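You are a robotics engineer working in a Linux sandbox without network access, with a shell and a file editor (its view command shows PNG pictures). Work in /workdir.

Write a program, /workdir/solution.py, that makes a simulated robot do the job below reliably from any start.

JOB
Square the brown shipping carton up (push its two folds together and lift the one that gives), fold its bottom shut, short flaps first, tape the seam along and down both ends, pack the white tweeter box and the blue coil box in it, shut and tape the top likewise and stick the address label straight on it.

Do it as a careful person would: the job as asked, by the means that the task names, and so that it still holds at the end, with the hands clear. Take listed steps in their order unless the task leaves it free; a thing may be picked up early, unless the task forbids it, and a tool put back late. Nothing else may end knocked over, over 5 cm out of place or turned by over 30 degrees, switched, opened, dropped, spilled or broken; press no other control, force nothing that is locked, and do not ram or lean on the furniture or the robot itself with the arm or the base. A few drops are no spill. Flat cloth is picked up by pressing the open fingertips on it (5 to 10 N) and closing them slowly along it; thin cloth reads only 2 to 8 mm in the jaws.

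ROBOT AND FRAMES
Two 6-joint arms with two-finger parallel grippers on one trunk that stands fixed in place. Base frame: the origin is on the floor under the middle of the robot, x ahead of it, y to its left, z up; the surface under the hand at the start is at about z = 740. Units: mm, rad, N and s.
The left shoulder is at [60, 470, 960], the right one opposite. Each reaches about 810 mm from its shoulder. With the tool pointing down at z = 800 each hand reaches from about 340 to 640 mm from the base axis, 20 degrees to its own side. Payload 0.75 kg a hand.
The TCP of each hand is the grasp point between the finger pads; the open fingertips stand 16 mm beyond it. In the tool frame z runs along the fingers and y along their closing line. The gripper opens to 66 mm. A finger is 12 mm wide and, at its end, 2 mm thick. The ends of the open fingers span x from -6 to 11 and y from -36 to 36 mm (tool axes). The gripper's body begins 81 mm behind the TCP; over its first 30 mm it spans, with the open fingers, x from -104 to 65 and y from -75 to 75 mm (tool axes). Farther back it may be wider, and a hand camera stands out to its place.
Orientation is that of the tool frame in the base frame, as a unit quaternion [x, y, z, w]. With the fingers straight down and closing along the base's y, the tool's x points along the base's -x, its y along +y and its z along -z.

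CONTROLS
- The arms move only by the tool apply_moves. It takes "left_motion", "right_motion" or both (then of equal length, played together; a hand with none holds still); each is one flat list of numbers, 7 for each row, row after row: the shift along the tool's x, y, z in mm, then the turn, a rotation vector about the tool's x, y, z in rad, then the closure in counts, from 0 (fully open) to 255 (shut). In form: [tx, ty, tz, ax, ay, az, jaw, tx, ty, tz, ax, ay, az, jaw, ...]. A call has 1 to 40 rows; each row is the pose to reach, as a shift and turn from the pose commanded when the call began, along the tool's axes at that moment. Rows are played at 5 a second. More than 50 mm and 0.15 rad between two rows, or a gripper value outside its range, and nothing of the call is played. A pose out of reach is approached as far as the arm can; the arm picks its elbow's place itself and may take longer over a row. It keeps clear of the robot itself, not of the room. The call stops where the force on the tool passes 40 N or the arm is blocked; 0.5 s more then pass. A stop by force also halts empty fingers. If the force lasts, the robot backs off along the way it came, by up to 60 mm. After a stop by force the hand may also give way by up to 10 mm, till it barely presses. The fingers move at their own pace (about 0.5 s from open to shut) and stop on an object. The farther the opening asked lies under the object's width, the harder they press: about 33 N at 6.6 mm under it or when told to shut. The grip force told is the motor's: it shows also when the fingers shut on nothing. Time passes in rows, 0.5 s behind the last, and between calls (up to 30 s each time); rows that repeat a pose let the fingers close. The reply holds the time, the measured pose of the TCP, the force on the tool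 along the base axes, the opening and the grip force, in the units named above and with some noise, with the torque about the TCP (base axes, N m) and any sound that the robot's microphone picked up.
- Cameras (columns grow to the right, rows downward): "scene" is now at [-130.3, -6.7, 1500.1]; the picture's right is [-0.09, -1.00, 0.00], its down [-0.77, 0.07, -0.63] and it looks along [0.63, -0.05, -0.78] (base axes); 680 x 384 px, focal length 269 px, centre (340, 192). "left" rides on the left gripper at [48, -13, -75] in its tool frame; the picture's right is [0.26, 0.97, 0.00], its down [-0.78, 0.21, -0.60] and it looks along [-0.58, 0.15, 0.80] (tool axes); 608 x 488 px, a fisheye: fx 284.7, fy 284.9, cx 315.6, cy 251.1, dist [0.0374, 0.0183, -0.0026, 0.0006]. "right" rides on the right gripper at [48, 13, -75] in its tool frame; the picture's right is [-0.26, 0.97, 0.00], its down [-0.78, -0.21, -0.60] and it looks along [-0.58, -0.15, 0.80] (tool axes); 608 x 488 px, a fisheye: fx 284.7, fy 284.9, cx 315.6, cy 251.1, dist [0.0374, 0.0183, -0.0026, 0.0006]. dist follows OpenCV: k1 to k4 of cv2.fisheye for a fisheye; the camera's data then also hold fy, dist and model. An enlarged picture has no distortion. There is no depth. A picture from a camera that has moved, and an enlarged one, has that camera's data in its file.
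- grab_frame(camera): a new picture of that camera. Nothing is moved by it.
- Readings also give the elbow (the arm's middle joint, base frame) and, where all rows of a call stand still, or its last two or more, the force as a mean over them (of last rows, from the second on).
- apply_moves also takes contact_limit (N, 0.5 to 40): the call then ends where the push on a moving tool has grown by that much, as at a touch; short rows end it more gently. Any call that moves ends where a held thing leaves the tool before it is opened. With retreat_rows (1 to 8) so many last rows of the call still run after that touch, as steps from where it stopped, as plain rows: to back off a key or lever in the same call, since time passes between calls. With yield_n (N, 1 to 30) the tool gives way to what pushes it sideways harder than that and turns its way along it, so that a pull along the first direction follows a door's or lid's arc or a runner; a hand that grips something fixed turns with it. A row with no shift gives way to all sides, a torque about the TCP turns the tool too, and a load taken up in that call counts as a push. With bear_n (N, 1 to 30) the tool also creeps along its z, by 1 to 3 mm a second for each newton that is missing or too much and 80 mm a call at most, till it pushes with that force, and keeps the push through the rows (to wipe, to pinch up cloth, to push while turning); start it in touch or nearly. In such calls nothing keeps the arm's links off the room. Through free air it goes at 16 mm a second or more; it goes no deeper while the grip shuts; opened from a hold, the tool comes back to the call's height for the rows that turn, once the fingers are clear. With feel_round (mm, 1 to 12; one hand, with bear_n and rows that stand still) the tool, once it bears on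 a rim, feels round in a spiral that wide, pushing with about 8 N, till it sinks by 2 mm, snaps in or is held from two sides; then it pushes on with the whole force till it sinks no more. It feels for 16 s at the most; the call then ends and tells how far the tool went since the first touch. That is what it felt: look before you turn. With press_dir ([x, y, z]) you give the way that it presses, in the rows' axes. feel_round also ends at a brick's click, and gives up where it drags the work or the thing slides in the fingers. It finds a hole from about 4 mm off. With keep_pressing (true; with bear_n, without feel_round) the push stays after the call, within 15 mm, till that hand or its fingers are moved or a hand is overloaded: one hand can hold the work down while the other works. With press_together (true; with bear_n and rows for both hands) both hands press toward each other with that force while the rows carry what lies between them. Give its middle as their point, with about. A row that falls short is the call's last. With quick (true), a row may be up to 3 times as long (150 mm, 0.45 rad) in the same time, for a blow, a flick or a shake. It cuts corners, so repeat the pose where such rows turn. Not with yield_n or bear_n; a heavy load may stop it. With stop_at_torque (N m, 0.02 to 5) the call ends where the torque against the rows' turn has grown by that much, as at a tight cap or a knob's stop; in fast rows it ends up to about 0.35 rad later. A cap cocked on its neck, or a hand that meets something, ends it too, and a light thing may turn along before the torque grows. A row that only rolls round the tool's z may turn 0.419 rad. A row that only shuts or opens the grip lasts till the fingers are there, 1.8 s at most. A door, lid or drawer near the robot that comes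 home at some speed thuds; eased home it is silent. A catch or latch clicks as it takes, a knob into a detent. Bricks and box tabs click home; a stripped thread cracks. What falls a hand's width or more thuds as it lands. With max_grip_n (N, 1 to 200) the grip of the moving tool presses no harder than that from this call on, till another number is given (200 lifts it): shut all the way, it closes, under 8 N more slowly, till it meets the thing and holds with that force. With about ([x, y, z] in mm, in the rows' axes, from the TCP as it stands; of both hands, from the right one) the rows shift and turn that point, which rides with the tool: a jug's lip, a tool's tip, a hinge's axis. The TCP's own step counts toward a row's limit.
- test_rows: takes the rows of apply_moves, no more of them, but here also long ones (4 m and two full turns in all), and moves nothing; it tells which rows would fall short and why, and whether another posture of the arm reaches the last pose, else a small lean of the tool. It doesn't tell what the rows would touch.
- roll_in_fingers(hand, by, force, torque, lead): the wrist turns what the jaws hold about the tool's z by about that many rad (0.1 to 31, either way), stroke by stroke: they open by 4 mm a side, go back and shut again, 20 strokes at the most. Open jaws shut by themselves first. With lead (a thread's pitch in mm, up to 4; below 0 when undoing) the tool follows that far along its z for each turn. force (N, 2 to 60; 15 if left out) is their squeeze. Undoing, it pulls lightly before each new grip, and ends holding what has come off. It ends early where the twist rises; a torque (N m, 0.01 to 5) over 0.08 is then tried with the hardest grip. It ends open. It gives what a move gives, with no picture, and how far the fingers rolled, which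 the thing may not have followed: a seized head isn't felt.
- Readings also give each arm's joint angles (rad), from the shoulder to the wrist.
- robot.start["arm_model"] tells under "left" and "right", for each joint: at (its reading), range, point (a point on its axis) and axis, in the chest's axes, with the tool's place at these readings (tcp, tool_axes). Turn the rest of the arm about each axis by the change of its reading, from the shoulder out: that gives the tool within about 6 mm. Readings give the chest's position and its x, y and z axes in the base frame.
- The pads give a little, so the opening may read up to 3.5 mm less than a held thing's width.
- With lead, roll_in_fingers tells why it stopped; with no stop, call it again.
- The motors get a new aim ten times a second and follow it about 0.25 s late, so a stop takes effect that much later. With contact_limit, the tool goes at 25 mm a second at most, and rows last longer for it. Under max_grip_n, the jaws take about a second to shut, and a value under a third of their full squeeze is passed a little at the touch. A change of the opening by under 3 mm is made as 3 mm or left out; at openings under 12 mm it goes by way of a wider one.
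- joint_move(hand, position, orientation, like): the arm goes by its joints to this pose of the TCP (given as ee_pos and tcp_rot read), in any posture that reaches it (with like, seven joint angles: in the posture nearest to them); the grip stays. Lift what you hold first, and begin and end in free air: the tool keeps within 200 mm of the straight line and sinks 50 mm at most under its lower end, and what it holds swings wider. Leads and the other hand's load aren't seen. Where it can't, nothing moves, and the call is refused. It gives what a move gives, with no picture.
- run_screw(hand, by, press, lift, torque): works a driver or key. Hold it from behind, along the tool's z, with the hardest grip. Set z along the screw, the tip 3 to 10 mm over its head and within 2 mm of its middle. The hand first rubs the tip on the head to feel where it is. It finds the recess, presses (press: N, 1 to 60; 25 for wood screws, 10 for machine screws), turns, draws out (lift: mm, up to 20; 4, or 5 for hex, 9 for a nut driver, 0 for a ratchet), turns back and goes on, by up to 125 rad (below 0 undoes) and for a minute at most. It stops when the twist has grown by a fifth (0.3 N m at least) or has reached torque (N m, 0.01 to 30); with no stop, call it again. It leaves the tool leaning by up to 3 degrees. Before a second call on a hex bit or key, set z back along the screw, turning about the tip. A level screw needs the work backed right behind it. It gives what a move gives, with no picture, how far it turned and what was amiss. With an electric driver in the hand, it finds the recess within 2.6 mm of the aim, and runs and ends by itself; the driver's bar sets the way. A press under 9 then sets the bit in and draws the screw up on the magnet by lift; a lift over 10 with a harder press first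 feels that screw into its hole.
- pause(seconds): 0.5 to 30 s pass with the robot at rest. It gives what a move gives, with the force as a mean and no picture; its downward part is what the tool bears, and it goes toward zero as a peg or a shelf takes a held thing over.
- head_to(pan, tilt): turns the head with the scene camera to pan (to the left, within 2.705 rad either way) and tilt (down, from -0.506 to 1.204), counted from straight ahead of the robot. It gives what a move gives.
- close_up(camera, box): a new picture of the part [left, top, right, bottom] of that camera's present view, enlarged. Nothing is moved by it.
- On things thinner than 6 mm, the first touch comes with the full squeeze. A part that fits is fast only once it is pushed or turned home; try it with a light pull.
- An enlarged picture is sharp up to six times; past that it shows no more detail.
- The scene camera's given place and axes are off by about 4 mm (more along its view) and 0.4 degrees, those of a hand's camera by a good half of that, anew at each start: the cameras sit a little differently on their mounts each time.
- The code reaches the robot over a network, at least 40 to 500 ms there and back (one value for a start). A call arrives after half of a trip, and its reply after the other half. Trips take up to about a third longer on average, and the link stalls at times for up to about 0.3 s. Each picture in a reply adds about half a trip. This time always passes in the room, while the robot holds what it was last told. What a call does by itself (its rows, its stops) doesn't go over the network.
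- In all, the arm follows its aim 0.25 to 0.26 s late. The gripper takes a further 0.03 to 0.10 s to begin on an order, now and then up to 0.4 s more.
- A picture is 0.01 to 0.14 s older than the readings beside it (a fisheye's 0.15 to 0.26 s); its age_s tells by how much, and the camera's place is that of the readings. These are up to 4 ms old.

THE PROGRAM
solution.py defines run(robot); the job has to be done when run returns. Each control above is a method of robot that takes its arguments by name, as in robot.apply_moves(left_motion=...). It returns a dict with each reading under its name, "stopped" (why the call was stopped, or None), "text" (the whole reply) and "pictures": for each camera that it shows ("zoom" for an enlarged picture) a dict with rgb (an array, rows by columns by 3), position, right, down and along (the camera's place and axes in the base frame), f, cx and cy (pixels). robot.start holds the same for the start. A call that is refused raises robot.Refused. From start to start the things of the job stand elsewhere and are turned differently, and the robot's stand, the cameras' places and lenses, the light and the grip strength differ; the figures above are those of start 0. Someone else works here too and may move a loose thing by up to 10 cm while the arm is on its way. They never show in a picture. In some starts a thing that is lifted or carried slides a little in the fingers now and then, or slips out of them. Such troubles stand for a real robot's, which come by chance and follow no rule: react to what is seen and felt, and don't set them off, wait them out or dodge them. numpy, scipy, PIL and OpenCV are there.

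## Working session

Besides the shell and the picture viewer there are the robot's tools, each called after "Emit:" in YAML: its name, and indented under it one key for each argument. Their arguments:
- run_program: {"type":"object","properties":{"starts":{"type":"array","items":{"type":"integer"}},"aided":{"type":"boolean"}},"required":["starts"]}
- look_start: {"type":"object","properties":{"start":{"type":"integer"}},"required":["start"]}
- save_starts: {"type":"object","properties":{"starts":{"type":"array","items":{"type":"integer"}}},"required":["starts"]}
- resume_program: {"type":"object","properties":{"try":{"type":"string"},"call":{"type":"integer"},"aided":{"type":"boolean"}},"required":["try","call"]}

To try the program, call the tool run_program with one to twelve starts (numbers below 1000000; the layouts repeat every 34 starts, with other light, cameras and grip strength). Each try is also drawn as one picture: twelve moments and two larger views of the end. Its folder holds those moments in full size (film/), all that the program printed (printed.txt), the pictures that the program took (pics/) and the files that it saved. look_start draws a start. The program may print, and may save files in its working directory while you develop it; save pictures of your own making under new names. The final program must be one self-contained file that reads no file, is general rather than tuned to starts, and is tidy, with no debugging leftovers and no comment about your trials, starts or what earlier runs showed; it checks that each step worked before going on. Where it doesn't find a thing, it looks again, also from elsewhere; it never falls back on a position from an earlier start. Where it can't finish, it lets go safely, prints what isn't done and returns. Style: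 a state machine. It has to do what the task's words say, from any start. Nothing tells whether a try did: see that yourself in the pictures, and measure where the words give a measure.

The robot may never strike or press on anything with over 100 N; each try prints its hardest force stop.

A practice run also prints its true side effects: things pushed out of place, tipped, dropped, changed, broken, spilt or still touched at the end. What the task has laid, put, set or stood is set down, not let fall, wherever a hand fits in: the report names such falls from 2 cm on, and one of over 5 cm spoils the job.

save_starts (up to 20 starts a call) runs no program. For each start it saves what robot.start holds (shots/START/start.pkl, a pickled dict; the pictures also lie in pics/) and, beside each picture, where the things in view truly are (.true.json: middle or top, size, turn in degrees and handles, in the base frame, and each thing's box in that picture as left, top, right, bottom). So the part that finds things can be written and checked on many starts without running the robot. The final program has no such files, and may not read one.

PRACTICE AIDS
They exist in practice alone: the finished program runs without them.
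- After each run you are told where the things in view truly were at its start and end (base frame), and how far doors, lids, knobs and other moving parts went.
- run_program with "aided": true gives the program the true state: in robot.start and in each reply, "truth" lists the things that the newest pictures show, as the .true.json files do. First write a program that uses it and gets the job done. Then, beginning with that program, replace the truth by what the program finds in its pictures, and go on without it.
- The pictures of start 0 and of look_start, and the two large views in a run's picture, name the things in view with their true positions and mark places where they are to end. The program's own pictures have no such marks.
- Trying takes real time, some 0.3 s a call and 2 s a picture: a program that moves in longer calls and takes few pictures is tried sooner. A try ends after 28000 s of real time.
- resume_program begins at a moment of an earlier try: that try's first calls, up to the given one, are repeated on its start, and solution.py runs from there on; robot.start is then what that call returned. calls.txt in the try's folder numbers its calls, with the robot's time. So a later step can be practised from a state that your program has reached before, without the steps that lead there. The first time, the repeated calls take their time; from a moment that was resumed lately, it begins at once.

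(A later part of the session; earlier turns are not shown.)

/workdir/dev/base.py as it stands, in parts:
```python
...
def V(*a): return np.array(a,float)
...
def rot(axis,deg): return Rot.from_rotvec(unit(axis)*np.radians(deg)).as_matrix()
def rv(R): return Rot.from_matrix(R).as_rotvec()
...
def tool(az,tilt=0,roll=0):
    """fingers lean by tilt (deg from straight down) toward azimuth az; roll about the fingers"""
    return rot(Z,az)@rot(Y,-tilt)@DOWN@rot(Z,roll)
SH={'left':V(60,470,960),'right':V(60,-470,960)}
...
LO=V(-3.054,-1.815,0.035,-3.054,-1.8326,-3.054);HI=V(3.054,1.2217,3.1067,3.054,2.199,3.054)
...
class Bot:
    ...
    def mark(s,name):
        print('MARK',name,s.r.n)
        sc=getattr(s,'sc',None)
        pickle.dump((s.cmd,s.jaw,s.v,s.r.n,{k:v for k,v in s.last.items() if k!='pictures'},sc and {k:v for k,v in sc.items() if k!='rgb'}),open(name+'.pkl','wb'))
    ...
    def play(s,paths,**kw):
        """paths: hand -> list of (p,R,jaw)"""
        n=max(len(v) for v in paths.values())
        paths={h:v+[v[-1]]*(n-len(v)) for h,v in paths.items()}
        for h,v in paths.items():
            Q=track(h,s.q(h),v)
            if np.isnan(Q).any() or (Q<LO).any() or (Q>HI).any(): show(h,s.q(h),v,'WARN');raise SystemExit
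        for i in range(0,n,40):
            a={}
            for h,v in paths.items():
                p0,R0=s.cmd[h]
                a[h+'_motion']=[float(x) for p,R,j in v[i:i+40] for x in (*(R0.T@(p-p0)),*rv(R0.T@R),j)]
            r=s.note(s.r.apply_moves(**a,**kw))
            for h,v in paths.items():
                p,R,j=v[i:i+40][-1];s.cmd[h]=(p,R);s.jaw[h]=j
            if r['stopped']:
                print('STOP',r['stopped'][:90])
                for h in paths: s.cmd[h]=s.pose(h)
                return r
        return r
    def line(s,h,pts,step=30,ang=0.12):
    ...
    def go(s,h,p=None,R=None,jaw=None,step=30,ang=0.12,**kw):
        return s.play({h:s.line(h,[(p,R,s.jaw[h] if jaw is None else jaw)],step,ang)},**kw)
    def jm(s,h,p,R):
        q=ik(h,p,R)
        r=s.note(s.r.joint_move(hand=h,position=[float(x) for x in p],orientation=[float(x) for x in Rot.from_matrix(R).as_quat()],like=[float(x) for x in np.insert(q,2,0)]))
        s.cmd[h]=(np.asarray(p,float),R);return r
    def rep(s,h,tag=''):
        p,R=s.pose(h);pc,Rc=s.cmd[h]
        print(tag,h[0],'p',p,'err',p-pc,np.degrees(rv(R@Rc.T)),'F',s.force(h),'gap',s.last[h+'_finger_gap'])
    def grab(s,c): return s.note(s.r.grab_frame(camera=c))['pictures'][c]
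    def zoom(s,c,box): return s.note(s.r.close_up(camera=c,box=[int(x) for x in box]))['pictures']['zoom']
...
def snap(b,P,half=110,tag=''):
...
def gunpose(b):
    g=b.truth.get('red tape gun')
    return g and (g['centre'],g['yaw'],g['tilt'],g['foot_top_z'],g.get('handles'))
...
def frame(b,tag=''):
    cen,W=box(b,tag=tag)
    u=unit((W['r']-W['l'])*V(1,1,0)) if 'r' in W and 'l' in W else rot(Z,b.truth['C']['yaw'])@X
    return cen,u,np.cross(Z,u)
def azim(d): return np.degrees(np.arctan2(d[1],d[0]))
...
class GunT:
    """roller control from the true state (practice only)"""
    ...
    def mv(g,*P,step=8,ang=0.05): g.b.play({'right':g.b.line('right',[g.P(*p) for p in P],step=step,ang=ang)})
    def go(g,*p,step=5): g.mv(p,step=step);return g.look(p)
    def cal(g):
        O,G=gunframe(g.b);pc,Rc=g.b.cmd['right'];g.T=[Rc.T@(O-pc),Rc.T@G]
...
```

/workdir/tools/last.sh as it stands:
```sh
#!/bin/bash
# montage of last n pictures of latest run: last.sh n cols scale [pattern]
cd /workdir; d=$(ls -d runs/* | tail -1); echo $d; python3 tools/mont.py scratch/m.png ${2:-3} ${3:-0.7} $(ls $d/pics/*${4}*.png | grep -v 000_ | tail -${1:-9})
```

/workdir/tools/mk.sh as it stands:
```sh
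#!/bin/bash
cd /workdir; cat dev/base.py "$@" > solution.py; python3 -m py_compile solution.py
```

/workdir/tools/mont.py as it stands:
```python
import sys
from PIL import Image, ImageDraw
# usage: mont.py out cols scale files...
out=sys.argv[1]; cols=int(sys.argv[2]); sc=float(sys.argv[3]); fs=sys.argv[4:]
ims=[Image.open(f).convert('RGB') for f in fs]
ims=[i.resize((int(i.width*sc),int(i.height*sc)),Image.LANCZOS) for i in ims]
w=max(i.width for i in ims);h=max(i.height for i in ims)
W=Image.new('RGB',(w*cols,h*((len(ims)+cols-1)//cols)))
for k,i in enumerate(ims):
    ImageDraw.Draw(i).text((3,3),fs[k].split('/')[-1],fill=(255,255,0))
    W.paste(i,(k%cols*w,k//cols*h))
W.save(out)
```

Emit:
resume_program:
  try: "050_start27"
  call: 165
  aided: true

```text
start 27: the program ran to its end; ended at 660 s after 38 calls; force stops 0; side effects: ship carton front bottom is still touched; ship gun is still touched; picture: runs/051_start27/film.png
truly, at the start (base frame, mm): brown shipping carton middle [383.0, -249.0, 742.0], turned -73.0 degrees; white tweeter box middle [339.0, 22.0, 769.0], turned 93.0 degrees; brown shipping carton inside top [340.0, -262.0, 818.0], turned -73.0 degrees; blue coil box middle [330.0, 111.0, 765.0], turned 97.0 degrees; address label middle [507.0, 14.0, 815.0], turned -123.0 degrees; orange parts tray middle [335.0, 66.0, 746.0], turned 95.0 degrees; label feeder middle [529.0, -1.0, 777.0], turned -123.0 degrees; brown shipping carton back wall middle [427.0, -392.0, 751.0], turned to 178.0 degrees (shut 90.0, open 0.0); brown shipping carton back top flap middle [512.0, -365.0, 751.0], turned to 0.0 degrees (shut 90.0, open 0.0); brown shipping carton back bottom flap middle [343.0, -418.0, 751.0], turned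 to 0.0 degrees (shut 90.0, open 0.0); brown shipping carton left top flap middle [453.0, -190.0, 748.0], turned to 0.0 degrees (shut 90.0, open 0.0); brown shipping carton left wall middle [372.0, -215.0, 748.0], turned to 2.0 degrees (shut 90.0, open 0.0); brown shipping carton front top flap middle [467.0, -222.0, 742.0], turned to 0.0 degrees (shut 90.0, open 0.0); brown shipping carton front bottom flap middle [298.0, -275.0, 742.0], turned to 0.0 degrees (shut 90.0, open 0.0); red tape gun middle [460.0, -595.0, 769.0], turned 10.0 degrees; brown shipping carton left bottom flap middle [291.0, -241.0, 748.0], turned to 0.0 degrees (shut 90.0, open 0.0)
truly, at the end (base frame, mm): brown shipping carton middle [285.0, -196.0, 867.0], turned -103.0 degrees; white tweeter box middle [335.0, 41.0, 769.0], turned 77.0 degrees; brown shipping carton inside top [360.0, -213.0, 912.0], turned -103.0 degrees; blue coil box middle [330.0, 111.0, 765.0], turned 97.0 degrees; address label middle [507.0, 14.0, 815.0], turned -123.0 degrees; brown shipping carton left bottom flap middle [375.0, -145.0, 913.0], turned to 91.0 degrees (shut 90.0, open 0.0); brown shipping carton left wall middle [385.0, -108.0, 866.0], turned to 87.4 degrees (shut 90.0, open 0.0); brown shipping carton front bottom flap middle [322.0, -205.0, 918.0], turned to 90.3 degrees (shut 90.0, open 0.0); brown shipping carton back bottom flap middle [396.0, -229.0, 918.0], turned to 90.1 degrees (shut 90.0, open 0.0); red tape gun middle [394.0, -493.0, 1052.0], turned 72.0 degrees; brown shipping carton left top flap middle [385.0, -109.0, 781.0], turned to -0.0 degrees (shut 90.0, open 0.0); brown shipping carton back wall middle [433.0, -238.0, 867.0], turned to 92.6 degrees (shut 90.0, open 0.0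); brown shipping carton right bottom flap middle [344.0, -289.0, 909.0], turned to 97.7 degrees (shut 90.0, open 0.0); brown shipping carton front top flap middle [282.0, -196.0, 778.0], turned to -4.2 degrees (shut 90.0, open 0.0); brown shipping carton back top flap middle [432.0, -238.0, 778.0], turned to 2.0 degrees (shut 90.0, open 0.0); brown shipping carton right wall middle [334.0, -326.0, 868.0], turned to 87.4 degrees (shut 90.0, open 0.0)
truly, parts that move: brown shipping carton back wall turns from 90 (shut) to 0 (open) degrees: 178 at the start, 87.6 to 178 on the way, 92.6 at the end; brown shipping carton back top flap turns from 90 (shut) to 0 (open) degrees: 0 at the start, 0 to 2.1 on the way, 2 at the end; brown shipping carton back bottom flap turns from 90 (shut) to 0 (open) degrees: 0 at the start, -4.2 to 90.4 on the way, 90.1 at the end; brown shipping carton left top flap turns from 90 (shut) to 0 (open) degrees: 0 at the start, 0 to 0 on the way, -0 at the end; brown shipping carton left wall turns from 90 (shut) to 0 (open) degrees: 2 at the start, 2 to 92.4 on the way, 87.4 at the end; brown shipping carton front top flap turns from 90 (shut) to 0 (open) degrees: 0 at the start, -4.5 to 1.4 on the way, -4.2 at the end; brown shipping carton front bottom flap turns from 90 (shut) to 0 (open) degrees: 0 at the start, -0.7 to 90.4 on the way, 90.3 at the end; brown shipping carton left bottom flap turns from 90 (shut) to 0 (open) degrees: 0 at the start, 0 to 91 on the way, 91 at the end
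BOX  [ 353. -218.  868.] yaw -106.0 tilt 90 th [87.4] bb=90 fb=90 ft=-4 lb=91 rb=98 
(-20, 30, 22) rol [-22.   2.  25.] ln 22 sd 0 in [-50. -33. 244.] [90, 89] [354.0, -214.0, 913.0] 
   gap 21.8
(-20, -3, 22) rol [-34.   2.  12.] ln 25 sd 1 in [-50. -33. 244.] [90, 90] [353.0, -215.0, 912.0] 
(100, -3, 22) rol [74.  3. 12.] ln 27 sd 1 in [-49. -25. 244.] [90, 90] [352.0, -217.0, 911.0] 
(112, 20, 45) rol [124.  -3.  18.] ln 44 sd 0 in [-44. -46. 244.] [90, 90] [352.0, -216.0, 911.0] 
(140, 5, 72) rol [152. -18.  -7.] ln 70 sd -1 in [-31. -53. 243.] [90, 90] [353.0, -216.0, 911.0] 
(140, -10, 72) rol [143.  -1.  -8.] ln 72 sd -0 in [-33. -52. 243.] [90, 90] [353.0, -216.0, 911.0] 
   gap 21.8
(112, -8, 72) rol [123.   3. -31.] ln 67 sd -1 in [-34. -73. 239.] [90, 90] [359.0, -214.0, 912.0] 
   gap 22.6
(112, -55, 72) rol [124.   4. -75.] ln 66 sd 0 in [-32. -75. 238.] [90, 90] [359.0, -214.0, 912.0] 
   gap 22.6
(160, -55, 72) rol [165.  -1. -76.] ln 67 sd -0 in [-31. -74. 238.] [90, 90] [359.0, -214.0, 912.0] 
SNAP  bb=90 bt=2 fb=90 ft=-4 lb=91 lw=87 rb=98 rw=87 th=87 C ([285, -196, 867], -104, 90) I [359, -214, 912]
(140, -55, 55) rol [153.   0. -75.] ln 51 sd -1 in [-36. -74. 238.] [90, 90] [359.0, -214.0, 912.0] 
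(135, -55, 35) rol [132.   5. -59.] ln 35 sd 0 in [-43. -73. 237.] [90, 90] [359.0, -214.0, 912.0] 
(124, -55, 33) rol [128.   3. -57.] ln 32 sd 0 in [-45. -73. 237.] [90, 90] [360.0, -213.0, 912.0] 
(160, -55, 45) rol [164.   4. -50.] ln 44 sd 2 in [-39. -74. 237.] [90, 90] [360.0, -213.0, 912.0] 
SNAP  bb=90 bt=2 fb=90 ft=-4 lb=91 lw=87 rb=98 rw=87 th=87 C ([285, -196, 867], -103, 90) I [360, -213, 912]
(230, -20, 30, 110) rol [224. 116. -14.] ln 31 sd 1 in [-44. -69. 238.] [90, 90] [360.0, -213.0, 912.0] 
MARK taped 203
```

```bash
cd /workdir; tools/last.sh 3 3 0.66 zoom
```

```text
runs/051_start27
```

View /workdir/scratch/m.png

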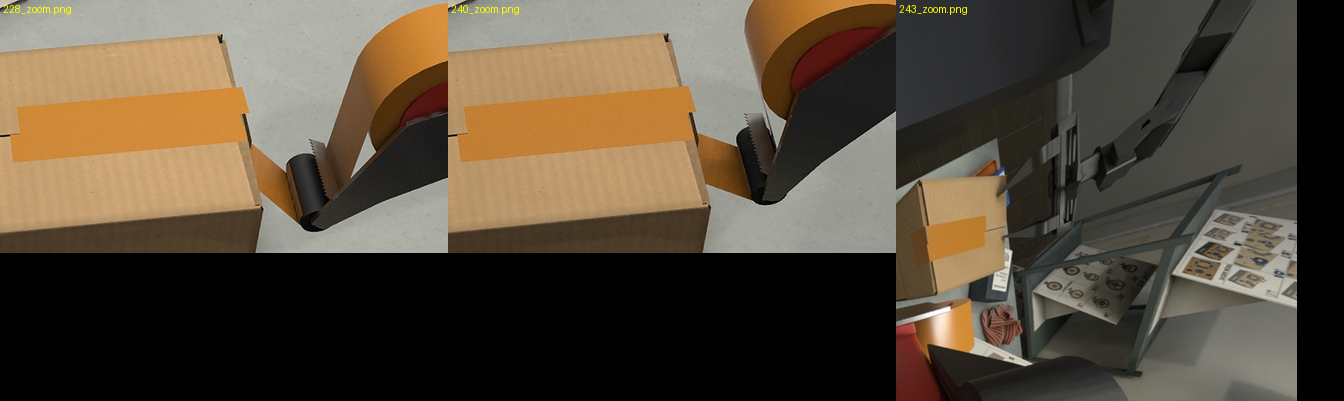

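```bash
cd /workdir
cat >> dev/base.py <<'E'
def couple(b,c,yaw,turn,ang,rad,z):
    """two fingertips on opposite walls swing the carton about its middle; ang = polar angle of the left tip"""
    L,R='left','right'
    def P(t,back=0,up=0):
        a=ang+t;e=rot(Z,a)@X;n=rot(Z,yaw+t)@X
        pl=c+e*rad+n*back+Z*(z+up);pr=c-e*rad-n*back+Z*(z+up)
        az=np.clip((yaw+t)%360-180,-85,-45)
        RL=tool(az,58,180);RR=tool((yaw+t),25,-90)
        return (pl-RL[:,2]*16,RL,255),(pr-RR[:,2]*16,RR,255)
    def both(seq,step=12): b.play({L:b.line(L,[P(*s)[0] for s in seq],step=step),R:b.line(R,[P(*s)[1] for s in seq],step=step)})
    for h,i in ((L,0),(R,1)):
        p,Rr,_=P(0,20,120)[i]
        if np.linalg.norm(rv(b.cmd[h][1].T@Rr))>2: b.jm(h,p+Z*40,Rr)
    both([(0,20,120)],25);both([(0,20,0)],20)
    T=np.linspace(0,turn,16)
    b.play({L:[P(0,10)[0]]+[P(t)[0] for t in T],R:[P(0,10)[1]]+[P(t)[1] for t in T]})
    both([(turn,20,0)]);both([(turn,20,120)],25)
E
cat > dev/e35.py <<'E'
def run(robot):
    b=Bot(robot,'051_start27/taped');L,R='left','right'
    yaw=10;o,x=b.v['o'],b.v['x']
    def arc(e,t): e=np.radians(e);return (o+(-245*np.cos(e)+26*np.sin(e))*x+(245*np.sin(e)+26*np.cos(e))*Z,tool(yaw,t))
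    b.play({R:b.line(R,[(V(440,-590,1080),tool(yaw,15)),(arc(50,35)[0]+Z*30,tool(yaw,35))]+[arc(*s) for s in [(50,35),(40,20),(30,5),(15,0),(0,0)]],step=15,ang=0.08)});b.rep(R)
    b.play({R:b.line(R,[(None,None,0),(None,None,0),(b.cmd[R][0]+Z*250,None)])});b.truth={};b.grab(R);print(gunpose(b))
    b.go(L,b.cmd[L][0]+Z*40,step=8)
    c,u,v=frame(b);c[2]=0;y=azim(u);b.mark('down')
    couple(b,c,y+270,-88,y+180+42,114,885);c,u,v=frame(b);c[2]=0;y=azim(u)%360
    couple(b,c,y,-(y-75),y-23,123,885);frame(b);b.mark('turned');snap(b,c+Z*880,100)
E
tools/mk.sh dev/e35.py
```

```text
(no output)
```

Emit:
resume_program:
  try: "051_start27"
  call: 203
  aided: true

```text
start 27: the program ran to its end; ended at 678 s after 6 calls; force stops 0; side effects: none; picture: runs/052_start27/film.png
truly, at the start (base frame, mm): brown shipping carton middle [383.0, -249.0, 742.0], turned -73.0 degrees; white tweeter box middle [339.0, 22.0, 769.0], turned 93.0 degrees; brown shipping carton inside top [340.0, -262.0, 818.0], turned -73.0 degrees; blue coil box middle [330.0, 111.0, 765.0], turned 97.0 degrees; address label middle [507.0, 14.0, 815.0], turned -123.0 degrees; orange parts tray middle [335.0, 66.0, 746.0], turned 95.0 degrees; label feeder middle [529.0, -1.0, 777.0], turned -123.0 degrees; brown shipping carton back wall middle [427.0, -392.0, 751.0], turned to 178.0 degrees (shut 90.0, open 0.0); brown shipping carton back top flap middle [512.0, -365.0, 751.0], turned to 0.0 degrees (shut 90.0, open 0.0); brown shipping carton back bottom flap middle [343.0, -418.0, 751.0], turned to 0.0 degrees (shut 90.0, open 0.0); brown shipping carton left top flap middle [453.0, -190.0, 748.0], turned to 0.0 degrees (shut 90.0, open 0.0); brown shipping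 carton left wall middle [372.0, -215.0, 748.0], turned to 2.0 degrees (shut 90.0, open 0.0); brown shipping carton front top flap middle [467.0, -222.0, 742.0], turned to 0.0 degrees (shut 90.0, open 0.0); brown shipping carton front bottom flap middle [298.0, -275.0, 742.0], turned to 0.0 degrees (shut 90.0, open 0.0); red tape gun middle [460.0, -595.0, 769.0], turned 10.0 degrees; brown shipping carton left bottom flap middle [291.0, -241.0, 748.0], turned to 0.0 degrees (shut 90.0, open 0.0)
truly, at the end (base frame, mm): brown shipping carton middle [283.0, -188.0, 866.0], turned -105.0 degrees; white tweeter box middle [335.0, 41.0, 769.0], turned 77.0 degrees; brown shipping carton inside top [357.0, -208.0, 911.0], turned -105.0 degrees; blue coil box middle [330.0, 111.0, 765.0], turned 97.0 degrees; address label middle [507.0, 14.0, 815.0], turned -123.0 degrees; brown shipping carton left bottom flap middle [374.0, -139.0, 913.0], turned to 91.0 degrees (shut 90.0, open 0.0); brown shipping carton left wall middle [385.0, -103.0, 866.0], turned to 87.4 degrees (shut 90.0, open 0.0); brown shipping carton front bottom flap middle [320.0, -198.0, 917.0], turned to 90.3 degrees (shut 90.0, open 0.0); brown shipping carton back bottom flap middle [393.0, -224.0, 917.0], turned to 90.0 degrees (shut 90.0, open 0.0); brown shipping carton back wall middle [430.0, -233.0, 866.0], turned to 92.6 degrees (shut 90.0, open 0.0); brown shipping carton left top flap middle [385.0, -103.0, 782.0], turned to -0.0 degrees (shut 90.0, open 0.0); brown shipping carton right bottom flap middle [339.0, -283.0, 908.0], turned to 97.4 degrees (shut 90.0, open 0.0); brown shipping carton front top flap middle [282.0, -188.0, 778.0], turned to -1.3 degrees (shut 90.0, open 0.0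); brown shipping carton right wall middle [328.0, -319.0, 866.0], turned to 87.4 degrees (shut 90.0, open 0.0); brown shipping carton back top flap middle [429.0, -233.0, 778.0], turned to 0.5 degrees (shut 90.0, open 0.0); label feeder middle [529.0, -1.0, 777.0], turned -123.0 degrees
truly, parts that move: brown shipping carton back wall turns from 90 (shut) to 0 (open) degrees: 178 at the start, 92.6 to 178 on the way, 92.6 at the end; brown shipping carton back top flap turns from 90 (shut) to 0 (open) degrees: 0 at the start, 0 to 2 on the way, 0.5 at the end; brown shipping carton back bottom flap turns from 90 (shut) to 0 (open) degrees: 0 at the start, 0 to 90.1 on the way, 90 at the end; brown shipping carton left top flap turns from 90 (shut) to 0 (open) degrees: 0 at the start, 0 to 0 on the way, -0 at the end; brown shipping carton left wall turns from 90 (shut) to 0 (open) degrees: 2 at the start, 2 to 87.4 on the way, 87.4 at the end; brown shipping carton front top flap turns from 90 (shut) to 0 (open) degrees: 0 at the start, -4.5 to 0 on the way, -1.3 at the end; brown shipping carton front bottom flap turns from 90 (shut) to 0 (open) degrees: 0 at the start, 0 to 90.4 on the way, 90.3 at the end; brown shipping carton left bottom flap turns from 90 (shut) to 0 (open) degrees: 0 at the start, 0 to 91 on the way, 91 at the end
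 r p [ 374.1 -628.1  767.7] err [ 3.1 -0.1  1.7] [-0.1 -0.5 -0.5] F [ 6.3 -1.8  5.9] gap 21.8
None
BOX  [ 356.5 -210.5  866. ] yaw -105.0 tilt 90 th [87.4] bb=90 fb=90 lb=91 rb=97 
MARK down 208
WARN l min [ 57.  23.  60. -59.  23. 139.] max [ 78.  38.  86.  26.  46. 253.] step 24
```

```bash
cd /workdir; sed -i 's/RL=tool(az,58,180)/RL=tool(az,58,0)/' dev/base.py
cat > dev/e35.py <<'E'
def run(robot):
    b=Bot(robot,'052_start27/down');L,R='left','right'
    b.go(L,b.cmd[L][0]+V(0,80,120))
    c,u,v=frame(b);c[2]=0;y=azim(u)
    couple(b,c,y+270+180,-88,y+180+42,114,885) if 0 else 0
    couple(b,c,y+90,-88,y+180+42,114,885);c,u,v=frame(b);c[2]=0;y=azim(u)%360
    couple(b,c,y-180,-(y-75),y-23,123,885);frame(b);b.mark('turned');snap(b,c+Z*880,100)
E
python3 - <<'E'
s=open('/workdir/dev/base.py').read()
i=s.index('def couple')
s=s[:i]+'''def couple(b,c,push,turn,ang,rad,z):
    """two fingertips on opposite walls swing the carton about its middle; ang = polar angle of the left tip, push = azimuth of its push"""
    L,R='left','right'
    def P(t,back=0,up=0):
        a=ang+t;e=rot(Z,a)@X;n=-rot(Z,push+t)@X
        pl=c+e*rad+n*back+Z*(z+up);pr=c-e*rad-n*back+Z*(z+up)
        az=np.clip((push+t+180)%360-180,-85,-50)
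        RL=tool(az,58,0);RR=tool(push+t+180,25,180)
        return (pl-RL[:,2]*16,RL,255),(pr-RR[:,2]*16,RR,255)
    def both(seq,step=12): b.play({L:b.line(L,[P(*s)[0] for s in seq],step=step),R:b.line(R,[P(*s)[1] for s in seq],step=step)})
    for h,i in ((L,0),(R,1)):
        p,Rr,_=P(0,20,120)[i]
        if np.linalg.norm(rv(b.cmd[h][1].T@Rr))>2: b.jm(h,p+Z*40,Rr)
    both([(0,20,120)],25);both([(0,20,0)],20)
    T=np.linspace(0,turn,16)
    b.play({L:[P(0,10)[0]]+[P(t)[0] for t in T],R:[P(0,10)[1]]+[P(t)[1] for t in T]})
    both([(turn,20,0)]);both([(turn,20,120)],25)
'''
open('/workdir/dev/base.py','w').write(s)
E
sed -i '/if 0 else 0/d' dev/e35.py; tools/mk.sh dev/e35.py
```

```text
(no output)
```

Emit:
resume_program:
  try: "052_start27"
  call: 208
  aided: true

```text
start 27: the program crashed; ended at 690 s after 9 calls; force stops 0; side effects: none; picture: runs/053_start27/film.png
truly, at the start (base frame, mm): brown shipping carton middle [383.0, -249.0, 742.0], turned -73.0 degrees; white tweeter box middle [339.0, 22.0, 769.0], turned 93.0 degrees; brown shipping carton inside top [340.0, -262.0, 818.0], turned -73.0 degrees; blue coil box middle [330.0, 111.0, 765.0], turned 97.0 degrees; address label middle [507.0, 14.0, 815.0], turned -123.0 degrees; orange parts tray middle [335.0, 66.0, 746.0], turned 95.0 degrees; label feeder middle [529.0, -1.0, 777.0], turned -123.0 degrees; brown shipping carton back wall middle [427.0, -392.0, 751.0], turned to 178.0 degrees (shut 90.0, open 0.0); brown shipping carton back top flap middle [512.0, -365.0, 751.0], turned to 0.0 degrees (shut 90.0, open 0.0); brown shipping carton back bottom flap middle [343.0, -418.0, 751.0], turned to 0.0 degrees (shut 90.0, open 0.0); brown shipping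 carton left top flap middle [453.0, -190.0, 748.0], turned to 0.0 degrees (shut 90.0, open 0.0); brown shipping carton left wall middle [372.0, -215.0, 748.0], turned to 2.0 degrees (shut 90.0, open 0.0); brown shipping carton front top flap middle [467.0, -222.0, 742.0], turned to 0.0 degrees (shut 90.0, open 0.0); brown shipping carton front bottom flap middle [298.0, -275.0, 742.0], turned to 0.0 degrees (shut 90.0, open 0.0); red tape gun middle [460.0, -595.0, 769.0], turned 10.0 degrees; brown shipping carton left bottom flap middle [291.0, -241.0, 748.0], turned to 0.0 degrees (shut 90.0, open 0.0)
truly, at the end (base frame, mm): brown shipping carton middle [312.0, -140.0, 866.0], turned -154.0 degrees; white tweeter box middle [335.0, 41.0, 769.0], turned 77.0 degrees; brown shipping carton inside top [346.0, -209.0, 911.0], turned -154.0 degrees; blue coil box middle [330.0, 111.0, 765.0], turned 97.0 degrees; address label middle [507.0, 14.0, 815.0], turned -123.0 degrees; brown shipping carton front bottom flap middle [329.0, -174.0, 917.0], turned to 90.3 degrees (shut 90.0, open 0.0); brown shipping carton left bottom flap middle [408.0, -177.0, 913.0], turned to 91.0 degrees (shut 90.0, open 0.0); brown shipping carton back bottom flap middle [357.0, -246.0, 917.0], turned to 90.0 degrees (shut 90.0, open 0.0); brown shipping carton right bottom flap middle [277.0, -244.0, 908.0], turned to 97.4 degrees (shut 90.0, open 0.0); brown shipping carton left wall middle [443.0, -161.0, 866.0], turned to 87.4 degrees (shut 90.0, open 0.0); brown shipping carton back wall middle [373.0, -281.0, 866.0], turned to 92.6 degrees (shut 90.0, open 0.0); brown shipping carton right wall middle [242.0, -259.0, 866.0], turned to 87.4 degrees (shut 90.0, open 0.0); brown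 shipping carton front top flap middle [312.0, -140.0, 778.0], turned to -0.7 degrees (shut 90.0, open 0.0); brown shipping carton back top flap middle [373.0, -281.0, 778.0], turned to 0.4 degrees (shut 90.0, open 0.0); brown shipping carton right top flap middle [242.0, -259.0, 782.0], turned to 0.0 degrees (shut 90.0, open 0.0); label feeder middle [529.0, -1.0, 777.0], turned -123.0 degrees
truly, parts that move: brown shipping carton back wall turns from 90 (shut) to 0 (open) degrees: 178 at the start, 92.6 to 178 on the way, 92.6 at the end; brown shipping carton back top flap turns from 90 (shut) to 0 (open) degrees: 0 at the start, 0 to 2 on the way, 0.4 at the end; brown shipping carton back bottom flap turns from 90 (shut) to 0 (open) degrees: 0 at the start, 0 to 90.1 on the way, 90 at the end; brown shipping carton left top flap turns from 90 (shut) to 0 (open) degrees: 0 at the start, 0 to 0 on the way, -0 at the end; brown shipping carton left wall turns from 90 (shut) to 0 (open) degrees: 2 at the start, 2 to 87.4 on the way, 87.4 at the end; brown shipping carton front top flap turns from 90 (shut) to 0 (open) degrees: 0 at the start, -4.2 to 0 on the way, -0.7 at the end; brown shipping carton front bottom flap turns from 90 (shut) to 0 (open) degrees: 0 at the start, 0 to 90.3 on the way, 90.3 at the end; brown shipping carton left bottom flap turns from 90 (shut) to 0 (open) degrees: 0 at the start, 0 to 91 on the way, 91 at the end
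BOX  [ 356.5 -210.5  866. ] yaw -105.0 tilt 90 th [87.4] bb=90 fb=90 lb=91 rb=97 
BOX  [ 342.5 -210.5  866. ] yaw -154.0 tilt 90 th [87.4] bb=90 fb=90 lb=91 rb=97 
Traceback (most recent call last):
  File "solution.py", line 230, in run
    couple(b,c,y-180,-(y-75),y-23,123,885);frame(b);b.mark('turned');snap(b,c+Z*880,100)
    ~~~~~~^^^^^^^^^^^^^^^^^^^^^^^^^^^^^^^^
  File "solution.py", line 220, in couple
    if np.linalg.norm(rv(b.cmd[h][1].T@Rr))>2: b.jm(h,p+Z*40,Rr)
                                               ~~~~^^^^^^^^^^^^^
  File "solution.py", line 98, in jm
    r=s.note(s.r.joint_move(hand=h,position=[float(x) for x in p],orientation=[float(x) for x in Rot.from_matrix(R).as_quat()],like=[float(x) for x in np.insert(q,2,0)]))
                                                                                                                                                       ~~~~~~~~~^^^^^^^
IndexError: index 2 is out of bounds for axis 0 with size 1
```

```bash
cd /workdir; cat runs/053_start27/calls.txt | tail -10 | cut -c1-150; ls runs/053_start27/film; python3 - <<'E'
import cv2,glob,numpy as np
fs=sorted(glob.glob('runs/053_start27/film/*.png'))
print(cv2.imread(fs[0]).shape)
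o=[cv2.resize(cv2.imread(f)[100:270,230:460],None,fx=1.9,fy=1.9,interpolation=cv2.INTER_CUBIC) for f in fs[6:]]
cv2.imwrite('scratch/m.png',np.vstack([np.hstack(o[:3]),np.hstack(o[3:])]))
E
```

```text
208 674.5 s close_up
209 676.2 s apply_moves
210 676.4 s close_up
211 678.8 s joint_move
212 682.0 s apply_moves
213 683.8 s apply_moves
214 686.6 s apply_moves
215 687.9 s apply_moves
216 689.5 s apply_moves
217 689.6 s close_up
00_660s.png
01_660s.png
02_660s.png
03_660s.png
04_660s.png
05_660s.png
06_690s.png
07_690s.png
08_690s.png
09_690s.png
10_690s.png
11_690s.png
(400, 640, 3)
```

View /workdir/scratch/m.png

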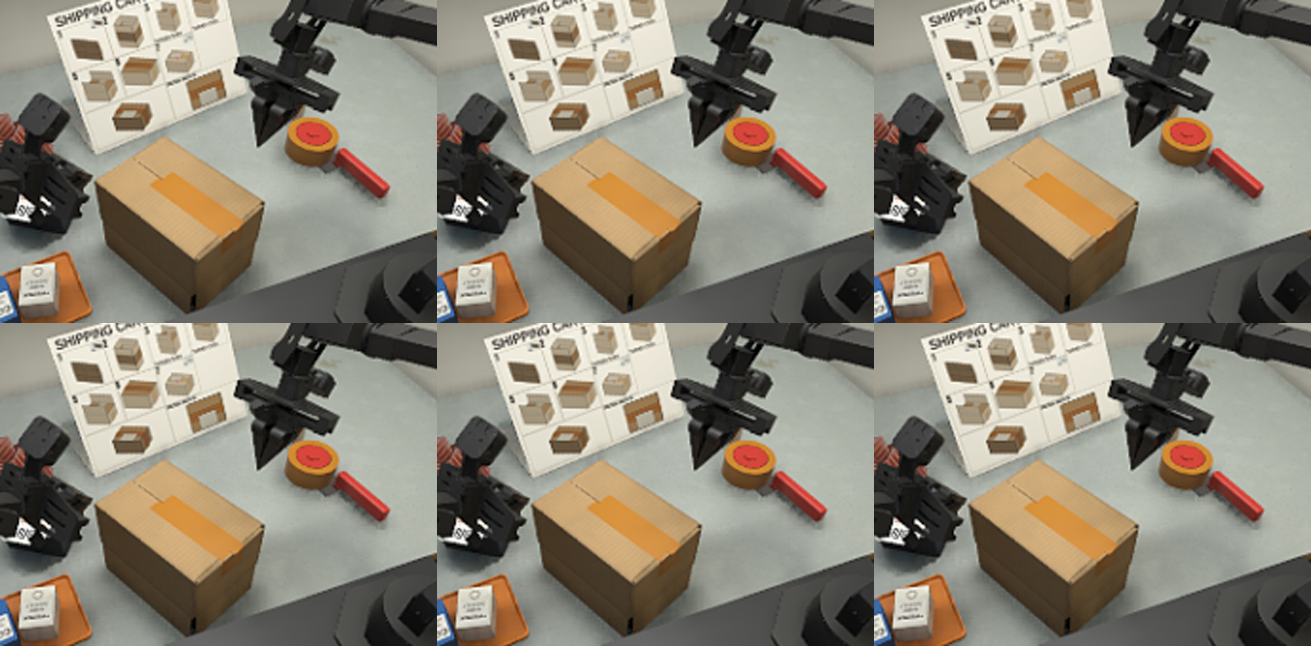

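Emit:
resume_program:
  try: "052_start27"
  call: 208
  aided: true

```text
start 27: the program ran to its end; ended at 690 s after 10 calls; force stops 0; side effects: none; picture: runs/054_start27/film.png
truly, at the start (base frame, mm): brown shipping carton middle [383.0, -249.0, 742.0], turned -73.0 degrees; white tweeter box middle [339.0, 22.0, 769.0], turned 93.0 degrees; brown shipping carton inside top [340.0, -262.0, 818.0], turned -73.0 degrees; blue coil box middle [330.0, 111.0, 765.0], turned 97.0 degrees; address label middle [507.0, 14.0, 815.0], turned -123.0 degrees; orange parts tray middle [335.0, 66.0, 746.0], turned 95.0 degrees; label feeder middle [529.0, -1.0, 777.0], turned -123.0 degrees; brown shipping carton back wall middle [427.0, -392.0, 751.0], turned to 178.0 degrees (shut 90.0, open 0.0); brown shipping carton back top flap middle [512.0, -365.0, 751.0], turned to 0.0 degrees (shut 90.0, open 0.0); brown shipping carton back bottom flap middle [343.0, -418.0, 751.0], turned to 0.0 degrees (shut 90.0, open 0.0); brown shipping carton left top flap middle [453.0, -190.0, 748.0], turned to 0.0 degrees (shut 90.0, open 0.0); brown shipping carton left wall middle [372.0, -215.0, 748.0], turned to 2.0 degrees (shut 90.0, open 0.0); brown shipping carton front top flap middle [467.0, -222.0, 742.0], turned to 0.0 degrees (shut 90.0, open 0.0); brown shipping carton front bottom flap middle [298.0, -275.0, 742.0], turned to 0.0 degrees (shut 90.0, open 0.0); red tape gun middle [460.0, -595.0, 769.0], turned 10.0 degrees; brown shipping carton left bottom flap middle [291.0, -241.0, 748.0], turned to 0.0 degrees (shut 90.0, open 0.0)
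truly, at the end (base frame, mm): brown shipping carton middle [312.0, -140.0, 866.0], turned -154.0 degrees; white tweeter box middle [335.0, 41.0, 769.0], turned 77.0 degrees; brown shipping carton inside top [346.0, -209.0, 911.0], turned -154.0 degrees; blue coil box middle [330.0, 111.0, 765.0], turned 97.0 degrees; address label middle [507.0, 14.0, 815.0], turned -123.0 degrees; brown shipping carton front bottom flap middle [329.0, -174.0, 917.0], turned to 90.3 degrees (shut 90.0, open 0.0); brown shipping carton left bottom flap middle [409.0, -177.0, 913.0], turned to 91.0 degrees (shut 90.0, open 0.0); brown shipping carton back bottom flap middle [357.0, -247.0, 917.0], turned to 90.0 degrees (shut 90.0, open 0.0); brown shipping carton right bottom flap middle [277.0, -244.0, 908.0], turned to 97.4 degrees (shut 90.0, open 0.0); brown shipping carton left wall middle [444.0, -161.0, 866.0], turned to 87.4 degrees (shut 90.0, open 0.0); brown shipping carton back wall middle [374.0, -281.0, 866.0], turned to 92.6 degrees (shut 90.0, open 0.0); brown shipping carton right wall middle [243.0, -260.0, 866.0], turned to 87.4 degrees (shut 90.0, open 0.0); brown shipping carton front top flap middle [312.0, -140.0, 778.0], turned to -0.7 degrees (shut 90.0, open 0.0); brown shipping carton back top flap middle [374.0, -281.0, 778.0], turned to 0.3 degrees (shut 90.0, open 0.0); brown shipping carton right top flap middle [243.0, -259.0, 782.0], turned to 0.0 degrees (shut 90.0, open 0.0); label feeder middle [529.0, -1.0, 777.0], turned -123.0 degrees
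truly, parts that move: brown shipping carton back wall turns from 90 (shut) to 0 (open) degrees: 178 at the start, 92.6 to 178 on the way, 92.6 at the end; brown shipping carton back top flap turns from 90 (shut) to 0 (open) degrees: 0 at the start, 0 to 0.5 on the way, 0.3 at the end; brown shipping carton back bottom flap turns from 90 (shut) to 0 (open) degrees: 0 at the start, 0 to 90 on the way, 90 at the end; brown shipping carton left top flap turns from 90 (shut) to 0 (open) degrees: 0 at the start, 0 to 0 on the way, -0 at the end; brown shipping carton left wall turns from 90 (shut) to 0 (open) degrees: 2 at the start, 2 to 87.4 on the way, 87.4 at the end; brown shipping carton front top flap turns from 90 (shut) to 0 (open) degrees: 0 at the start, -1.3 to 0 on the way, -0.7 at the end; brown shipping carton front bottom flap turns from 90 (shut) to 0 (open) degrees: 0 at the start, 0 to 90.3 on the way, 90.3 at the end; brown shipping carton left bottom flap turns from 90 (shut) to 0 (open) degrees: 0 at the start, 0 to 91 on the way, 91 at the end
BOX  [ 356.5 -210.5  866. ] yaw -105.0 tilt 90 th [87.4] bb=90 fb=90 lb=91 rb=97 
clock: 686.6
left_ee_pos: [379.7, -88.1, 883.3]
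left_tcp_rot: [0.436, 0.766, -0.231, 0.412]
left_ft_force: [-9.2, 8.5, 9.4]
left_moment: [-0.04, -0.22, 0.27]
left_finger_gap: 0.0
left_grasp_force: 26.3
left_joint angles: [1.058, 0.649, 0.0, 1.52, -2.039, 0.026, 2.047]
left_elbow: [172.0, 271.0, 1162.8]
left hand out of reach, approached as far as the arm can: row 10 (row 10: the arm can't take that pose from this posture; short by 6.0 mm and 0.052 rad)
right_ee_pos: [320.3, -326.0, 891.5]
right_tcp_rot: [0.502, 0.836, 0.099, -0.196]
right_ft_force: [14.2, 1.0, -2.5]
right_moment: [-0.08, 0.31,
 l p [379.7 -88.1 883.3] err [-75.3  53.6 -10.2] [ 1.7  0.2 25.9] F [-9.2  8.5  9.4] gap 0.0
 r p [ 320.3 -326.   891.5] err [ 65.  -53.6  -8. ] [ 0.1  1.9 41.4] F [14.2  1.  -2.5] gap 0.0
SNAP  bb=90 fb=90 lb=91 lw=87 rb=97 rw=87 th=87 C ([312, -140, 866], -154, 90) I [346, -209, 911]
BOX  [ 343.  -210.5  866. ] yaw -154.0 tilt 90 th [87.4] bb=90 fb=90 lb=91 rb=97
```

```bash
cd /workdir; tools/last.sh 2 2 0.8 zoom
```

```text
runs/054_start27
```

View /workdir/scratch/m.png

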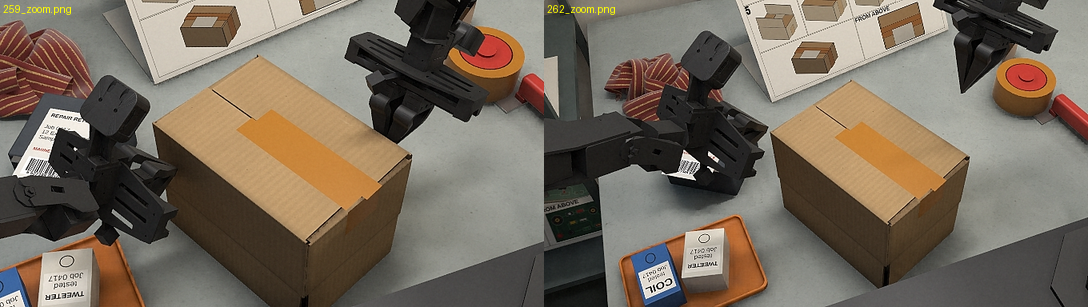

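```bash
cd /workdir
python3 - <<'E'
s=open('/workdir/dev/base.py').read()
s=s.replace("    print(b.last['text'][:600]);b.rep(L);b.rep(R);snap(b,c+Z*880,100)\n","")
s=s.replace("RL=tool(az,58,0)","RL=tool(az,np.clip(30+(np.linalg.norm((pl-SH[L])[:2])-620)*0.18,30,60),0)")
s=s.replace("            if r['stopped']:","            if 'out of reach' in r['text']: print('SHORT',[l for l in r['text'].split('\\n') if 'out of reach' in l]);raise SystemExit\n            if r['stopped']:")
s=s.replace("if np.isnan(Q).any() or (Q<LO).any() or (Q>HI).any():","if np.isnan(Q).any() or (Q<LO).any() or (Q>HI).any() or (len(Q)>1 and np.abs(np.diff(Q,axis=0)).max()>0.35):")
open('/workdir/dev/base.py','w').write(s)
E
cat > dev/e35.py <<'E'
def run(robot):
    b=Bot(robot,'052_start27/down');L,R='left','right'
    b.go(L,b.cmd[L][0]+V(0,80,120))
    c,u,v=frame(b);c[2]=0;y=azim(u)
    couple(b,c,y+90,-88,y+180+42,114,885);c,u,v=frame(b);c[2]=0;y=azim(u)%360
    couple(b,c,y-180,-(y-75),y-23,123,885);frame(b);b.mark('turned');snap(b,c+Z*880,100)
E
tools/mk.sh dev/e35.py
```

```text
(no output)
```

Emit:
resume_program:
  try: "052_start27"
  call: 208
  aided: true

```text
start 27: the program ran to its end; ended at 690 s after 7 calls; force stops 0; side effects: none; picture: runs/055_start27/film.png
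truly, at the start (base frame, mm): brown shipping carton middle [383.0, -249.0, 742.0], turned -73.0 degrees; white tweeter box middle [339.0, 22.0, 769.0], turned 93.0 degrees; brown shipping carton inside top [340.0, -262.0, 818.0], turned -73.0 degrees; blue coil box middle [330.0, 111.0, 765.0], turned 97.0 degrees; address label middle [507.0, 14.0, 815.0], turned -123.0 degrees; orange parts tray middle [335.0, 66.0, 746.0], turned 95.0 degrees; label feeder middle [529.0, -1.0, 777.0], turned -123.0 degrees; brown shipping carton back wall middle [427.0, -392.0, 751.0], turned to 178.0 degrees (shut 90.0, open 0.0); brown shipping carton back top flap middle [512.0, -365.0, 751.0], turned to 0.0 degrees (shut 90.0, open 0.0); brown shipping carton back bottom flap middle [343.0, -418.0, 751.0], turned to 0.0 degrees (shut 90.0, open 0.0); brown shipping carton left top flap middle [453.0, -190.0, 748.0], turned to 0.0 degrees (shut 90.0, open 0.0); brown shipping carton left wall middle [372.0, -215.0, 748.0], turned to 2.0 degrees (shut 90.0, open 0.0); brown shipping carton front top flap middle [467.0, -222.0, 742.0], turned to 0.0 degrees (shut 90.0, open 0.0); brown shipping carton front bottom flap middle [298.0, -275.0, 742.0], turned to 0.0 degrees (shut 90.0, open 0.0); red tape gun middle [460.0, -595.0, 769.0], turned 10.0 degrees; brown shipping carton left bottom flap middle [291.0, -241.0, 748.0], turned to 0.0 degrees (shut 90.0, open 0.0)
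truly, at the end (base frame, mm): brown shipping carton middle [367.0, -131.0, 866.0], turned 160.0 degrees; white tweeter box middle [335.0, 41.0, 769.0], turned 77.0 degrees; brown shipping carton inside top [341.0, -203.0, 911.0], turned 160.0 degrees; blue coil box middle [330.0, 111.0, 765.0], turned 97.0 degrees; address label middle [507.0, 14.0, 815.0], turned -123.0 degrees; brown shipping carton back wall middle [310.0, -273.0, 866.0], turned to 92.6 degrees (shut 90.0, open 0.0); brown shipping carton back bottom flap middle [322.0, -237.0, 917.0], turned to 90.0 degrees (shut 90.0, open 0.0); brown shipping carton front top flap middle [367.0, -130.0, 778.0], turned to -0.7 degrees (shut 90.0, open 0.0); brown shipping carton right bottom flap middle [268.0, -179.0, 908.0], turned to 97.4 degrees (shut 90.0, open 0.0); brown shipping carton left wall middle [444.0, -240.0, 866.0], turned to 87.4 degrees (shut 90.0, open 0.0); brown shipping carton front bottom flap middle [354.0, -167.0, 917.0], turned to 90.3 degrees (shut 90.0, open 0.0); brown shipping carton left bottom flap middle [408.0, -225.0, 913.0], turned to 91.0 degrees (shut 90.0, open 0.0); brown shipping carton right wall middle [233.0, -165.0, 866.0], turned to 87.4 degrees (shut 90.0, open 0.0); brown shipping carton back top flap middle [310.0, -273.0, 778.0], turned to 0.3 degrees (shut 90.0, open 0.0); brown shipping carton left top flap middle [444.0, -240.0, 782.0], turned to -0.0 degrees (shut 90.0, open 0.0); label feeder middle [529.0, -1.0, 777.0], turned -123.0 degrees
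truly, parts that move: brown shipping carton back wall turns from 90 (shut) to 0 (open) degrees: 178 at the start, 92.6 to 178 on the way, 92.6 at the end; brown shipping carton back top flap turns from 90 (shut) to 0 (open) degrees: 0 at the start, 0 to 0.5 on the way, 0.3 at the end; brown shipping carton back bottom flap turns from 90 (shut) to 0 (open) degrees: 0 at the start, 0 to 90 on the way, 90 at the end; brown shipping carton left top flap turns from 90 (shut) to 0 (open) degrees: 0 at the start, 0 to 0 on the way, -0 at the end; brown shipping carton left wall turns from 90 (shut) to 0 (open) degrees: 2 at the start, 2 to 87.4 on the way, 87.4 at the end; brown shipping carton front top flap turns from 90 (shut) to 0 (open) degrees: 0 at the start, -1.3 to 0 on the way, -0.7 at the end; brown shipping carton front bottom flap turns from 90 (shut) to 0 (open) degrees: 0 at the start, 0 to 90.3 on the way, 90.3 at the end; brown shipping carton left bottom flap turns from 90 (shut) to 0 (open) degrees: 0 at the start, 0 to 91 on the way, 91 at the end
BOX  [ 356.5 -210.5  866. ] yaw -105.0 tilt 90 th [87.4] bb=90 fb=90 lb=91 rb=97 
WARN l min [ 49.  59.  20.  31.  50. -50.] max [ 49.  61.  33.  35.  60. -42.] step 8 NAN
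```

```bash
cd /workdir; python3 - <<'E'
s=open('/workdir/dev/base.py').read()
s=s.replace("pl=c+e*rad+n*back+Z*(z+up);","pl=c+e*rad+n*back+Z*(z+up*0.7)+V(-.25,.5,0)*up;")
open('/workdir/dev/base.py','w').write(s)
E
cat > dev/e35.py <<'E'
def gunarc(o,yaw,e,t):
    x=rot(Z,yaw)@X;e=np.radians(e);return (o+(-245*np.cos(e)+26*np.sin(e))*x+(245*np.sin(e)+26*np.cos(e))*Z,tool(yaw,t))
def hold(b,c,u,top):
    L='left';RL=tool(azim(u),35,180);p=V(*c[:2],top)-u*82-RL[:,2]*16
    b.jm(L,p+V(-30,60,130),RL);b.play({L:b.line(L,[(p+Z*40,RL,0),(p+Z*10,RL),(p-Z*9,RL)],step=10)})
def session(b,c,u,top,h=V(371,-628,766),yaw=10):
    L,R='left','right';x=rot(Z,yaw)@X;Rg=tool(yaw);c=V(*c[:2],top)
    b.go(R,V(*b.cmd[R][0][:2],1100));b.jm(R,h+Z*250,Rg)
    b.play({R:b.line(R,[(h+Z*60,Rg,0),(h,Rg,0)],step=20)});b.play({R:[(h,Rg,255)]*5})
    o=h+x*245-Z*26
    b.play({R:b.line(R,[gunarc(o,yaw,*s) for s in [(10,0),(20,0),(30,5),(40,15),(48,30),(50,45)]],step=15,ang=0.08)})
    g=GunT(b,c,u,None);g.cal()
    b.play({R:b.line(R,[(b.cmd[R][0]+Z*60,tool(yaw,35)),(V(430,-560,1130),tool(yaw,10))],step=15,ang=0.08)})
    g.mv((80,60,35),step=15);g.cal();g.mv((-20,45,25),step=15);g.cal();g.go(-20,30,22);g.cal()
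    g.mv((-20,-3,22));g.go(112,-3,22);g.mv((120,25,45),(145,5,72));g.cal();g.mv((140,-5,72));g.cal()
    g.go(112,0,72);g.go(112,-45,72)
    g.mv((150,-45,60),(230,-20,30,110),step=15);b.zoom(R,[200,0,508,248])
    b.play({R:b.line(R,[(V(440,-590,1080),tool(yaw,15)),(gunarc(o,yaw,50,35)[0]+Z*30,tool(yaw,35))]+[gunarc(o,yaw,*s) for s in [(50,35),(40,20),(30,5),(15,0),(0,0)]],step=15,ang=0.08)})
    b.play({R:b.line(R,[(None,None,0),(None,None,0),(b.cmd[R][0]+Z*250,None)])})
    b.go(L,b.cmd[L][0]+Z*30,step=8);b.go(L,b.cmd[L][0]+V(0,80,80))
E
cat dev/e35.py >> dev/base.py
cat > dev/e35.py <<'E'
def run(robot):
    b=Bot(robot,'052_start27/down');L,R='left','right'
    b.go(L,b.cmd[L][0]+V(0,80,120))
    c,u,v=frame(b);c[2]=0;y=azim(u)
    couple(b,c,y+90,-83,y+180+42,114,885);c,u,v=frame(b);c[2]=0;y=azim(u)%360
    couple(b,c,y-180,-(y-80),y-23,123,885);c,u,v=frame(b);b.mark('turned')
    hold(b,c,-u,919);c,u,v=frame(b);session(b,c,-u,919);frame(b);b.mark('bottom');snap(b,c,80)
E
tools/mk.sh dev/e35.py
```

```text
(no output)
```

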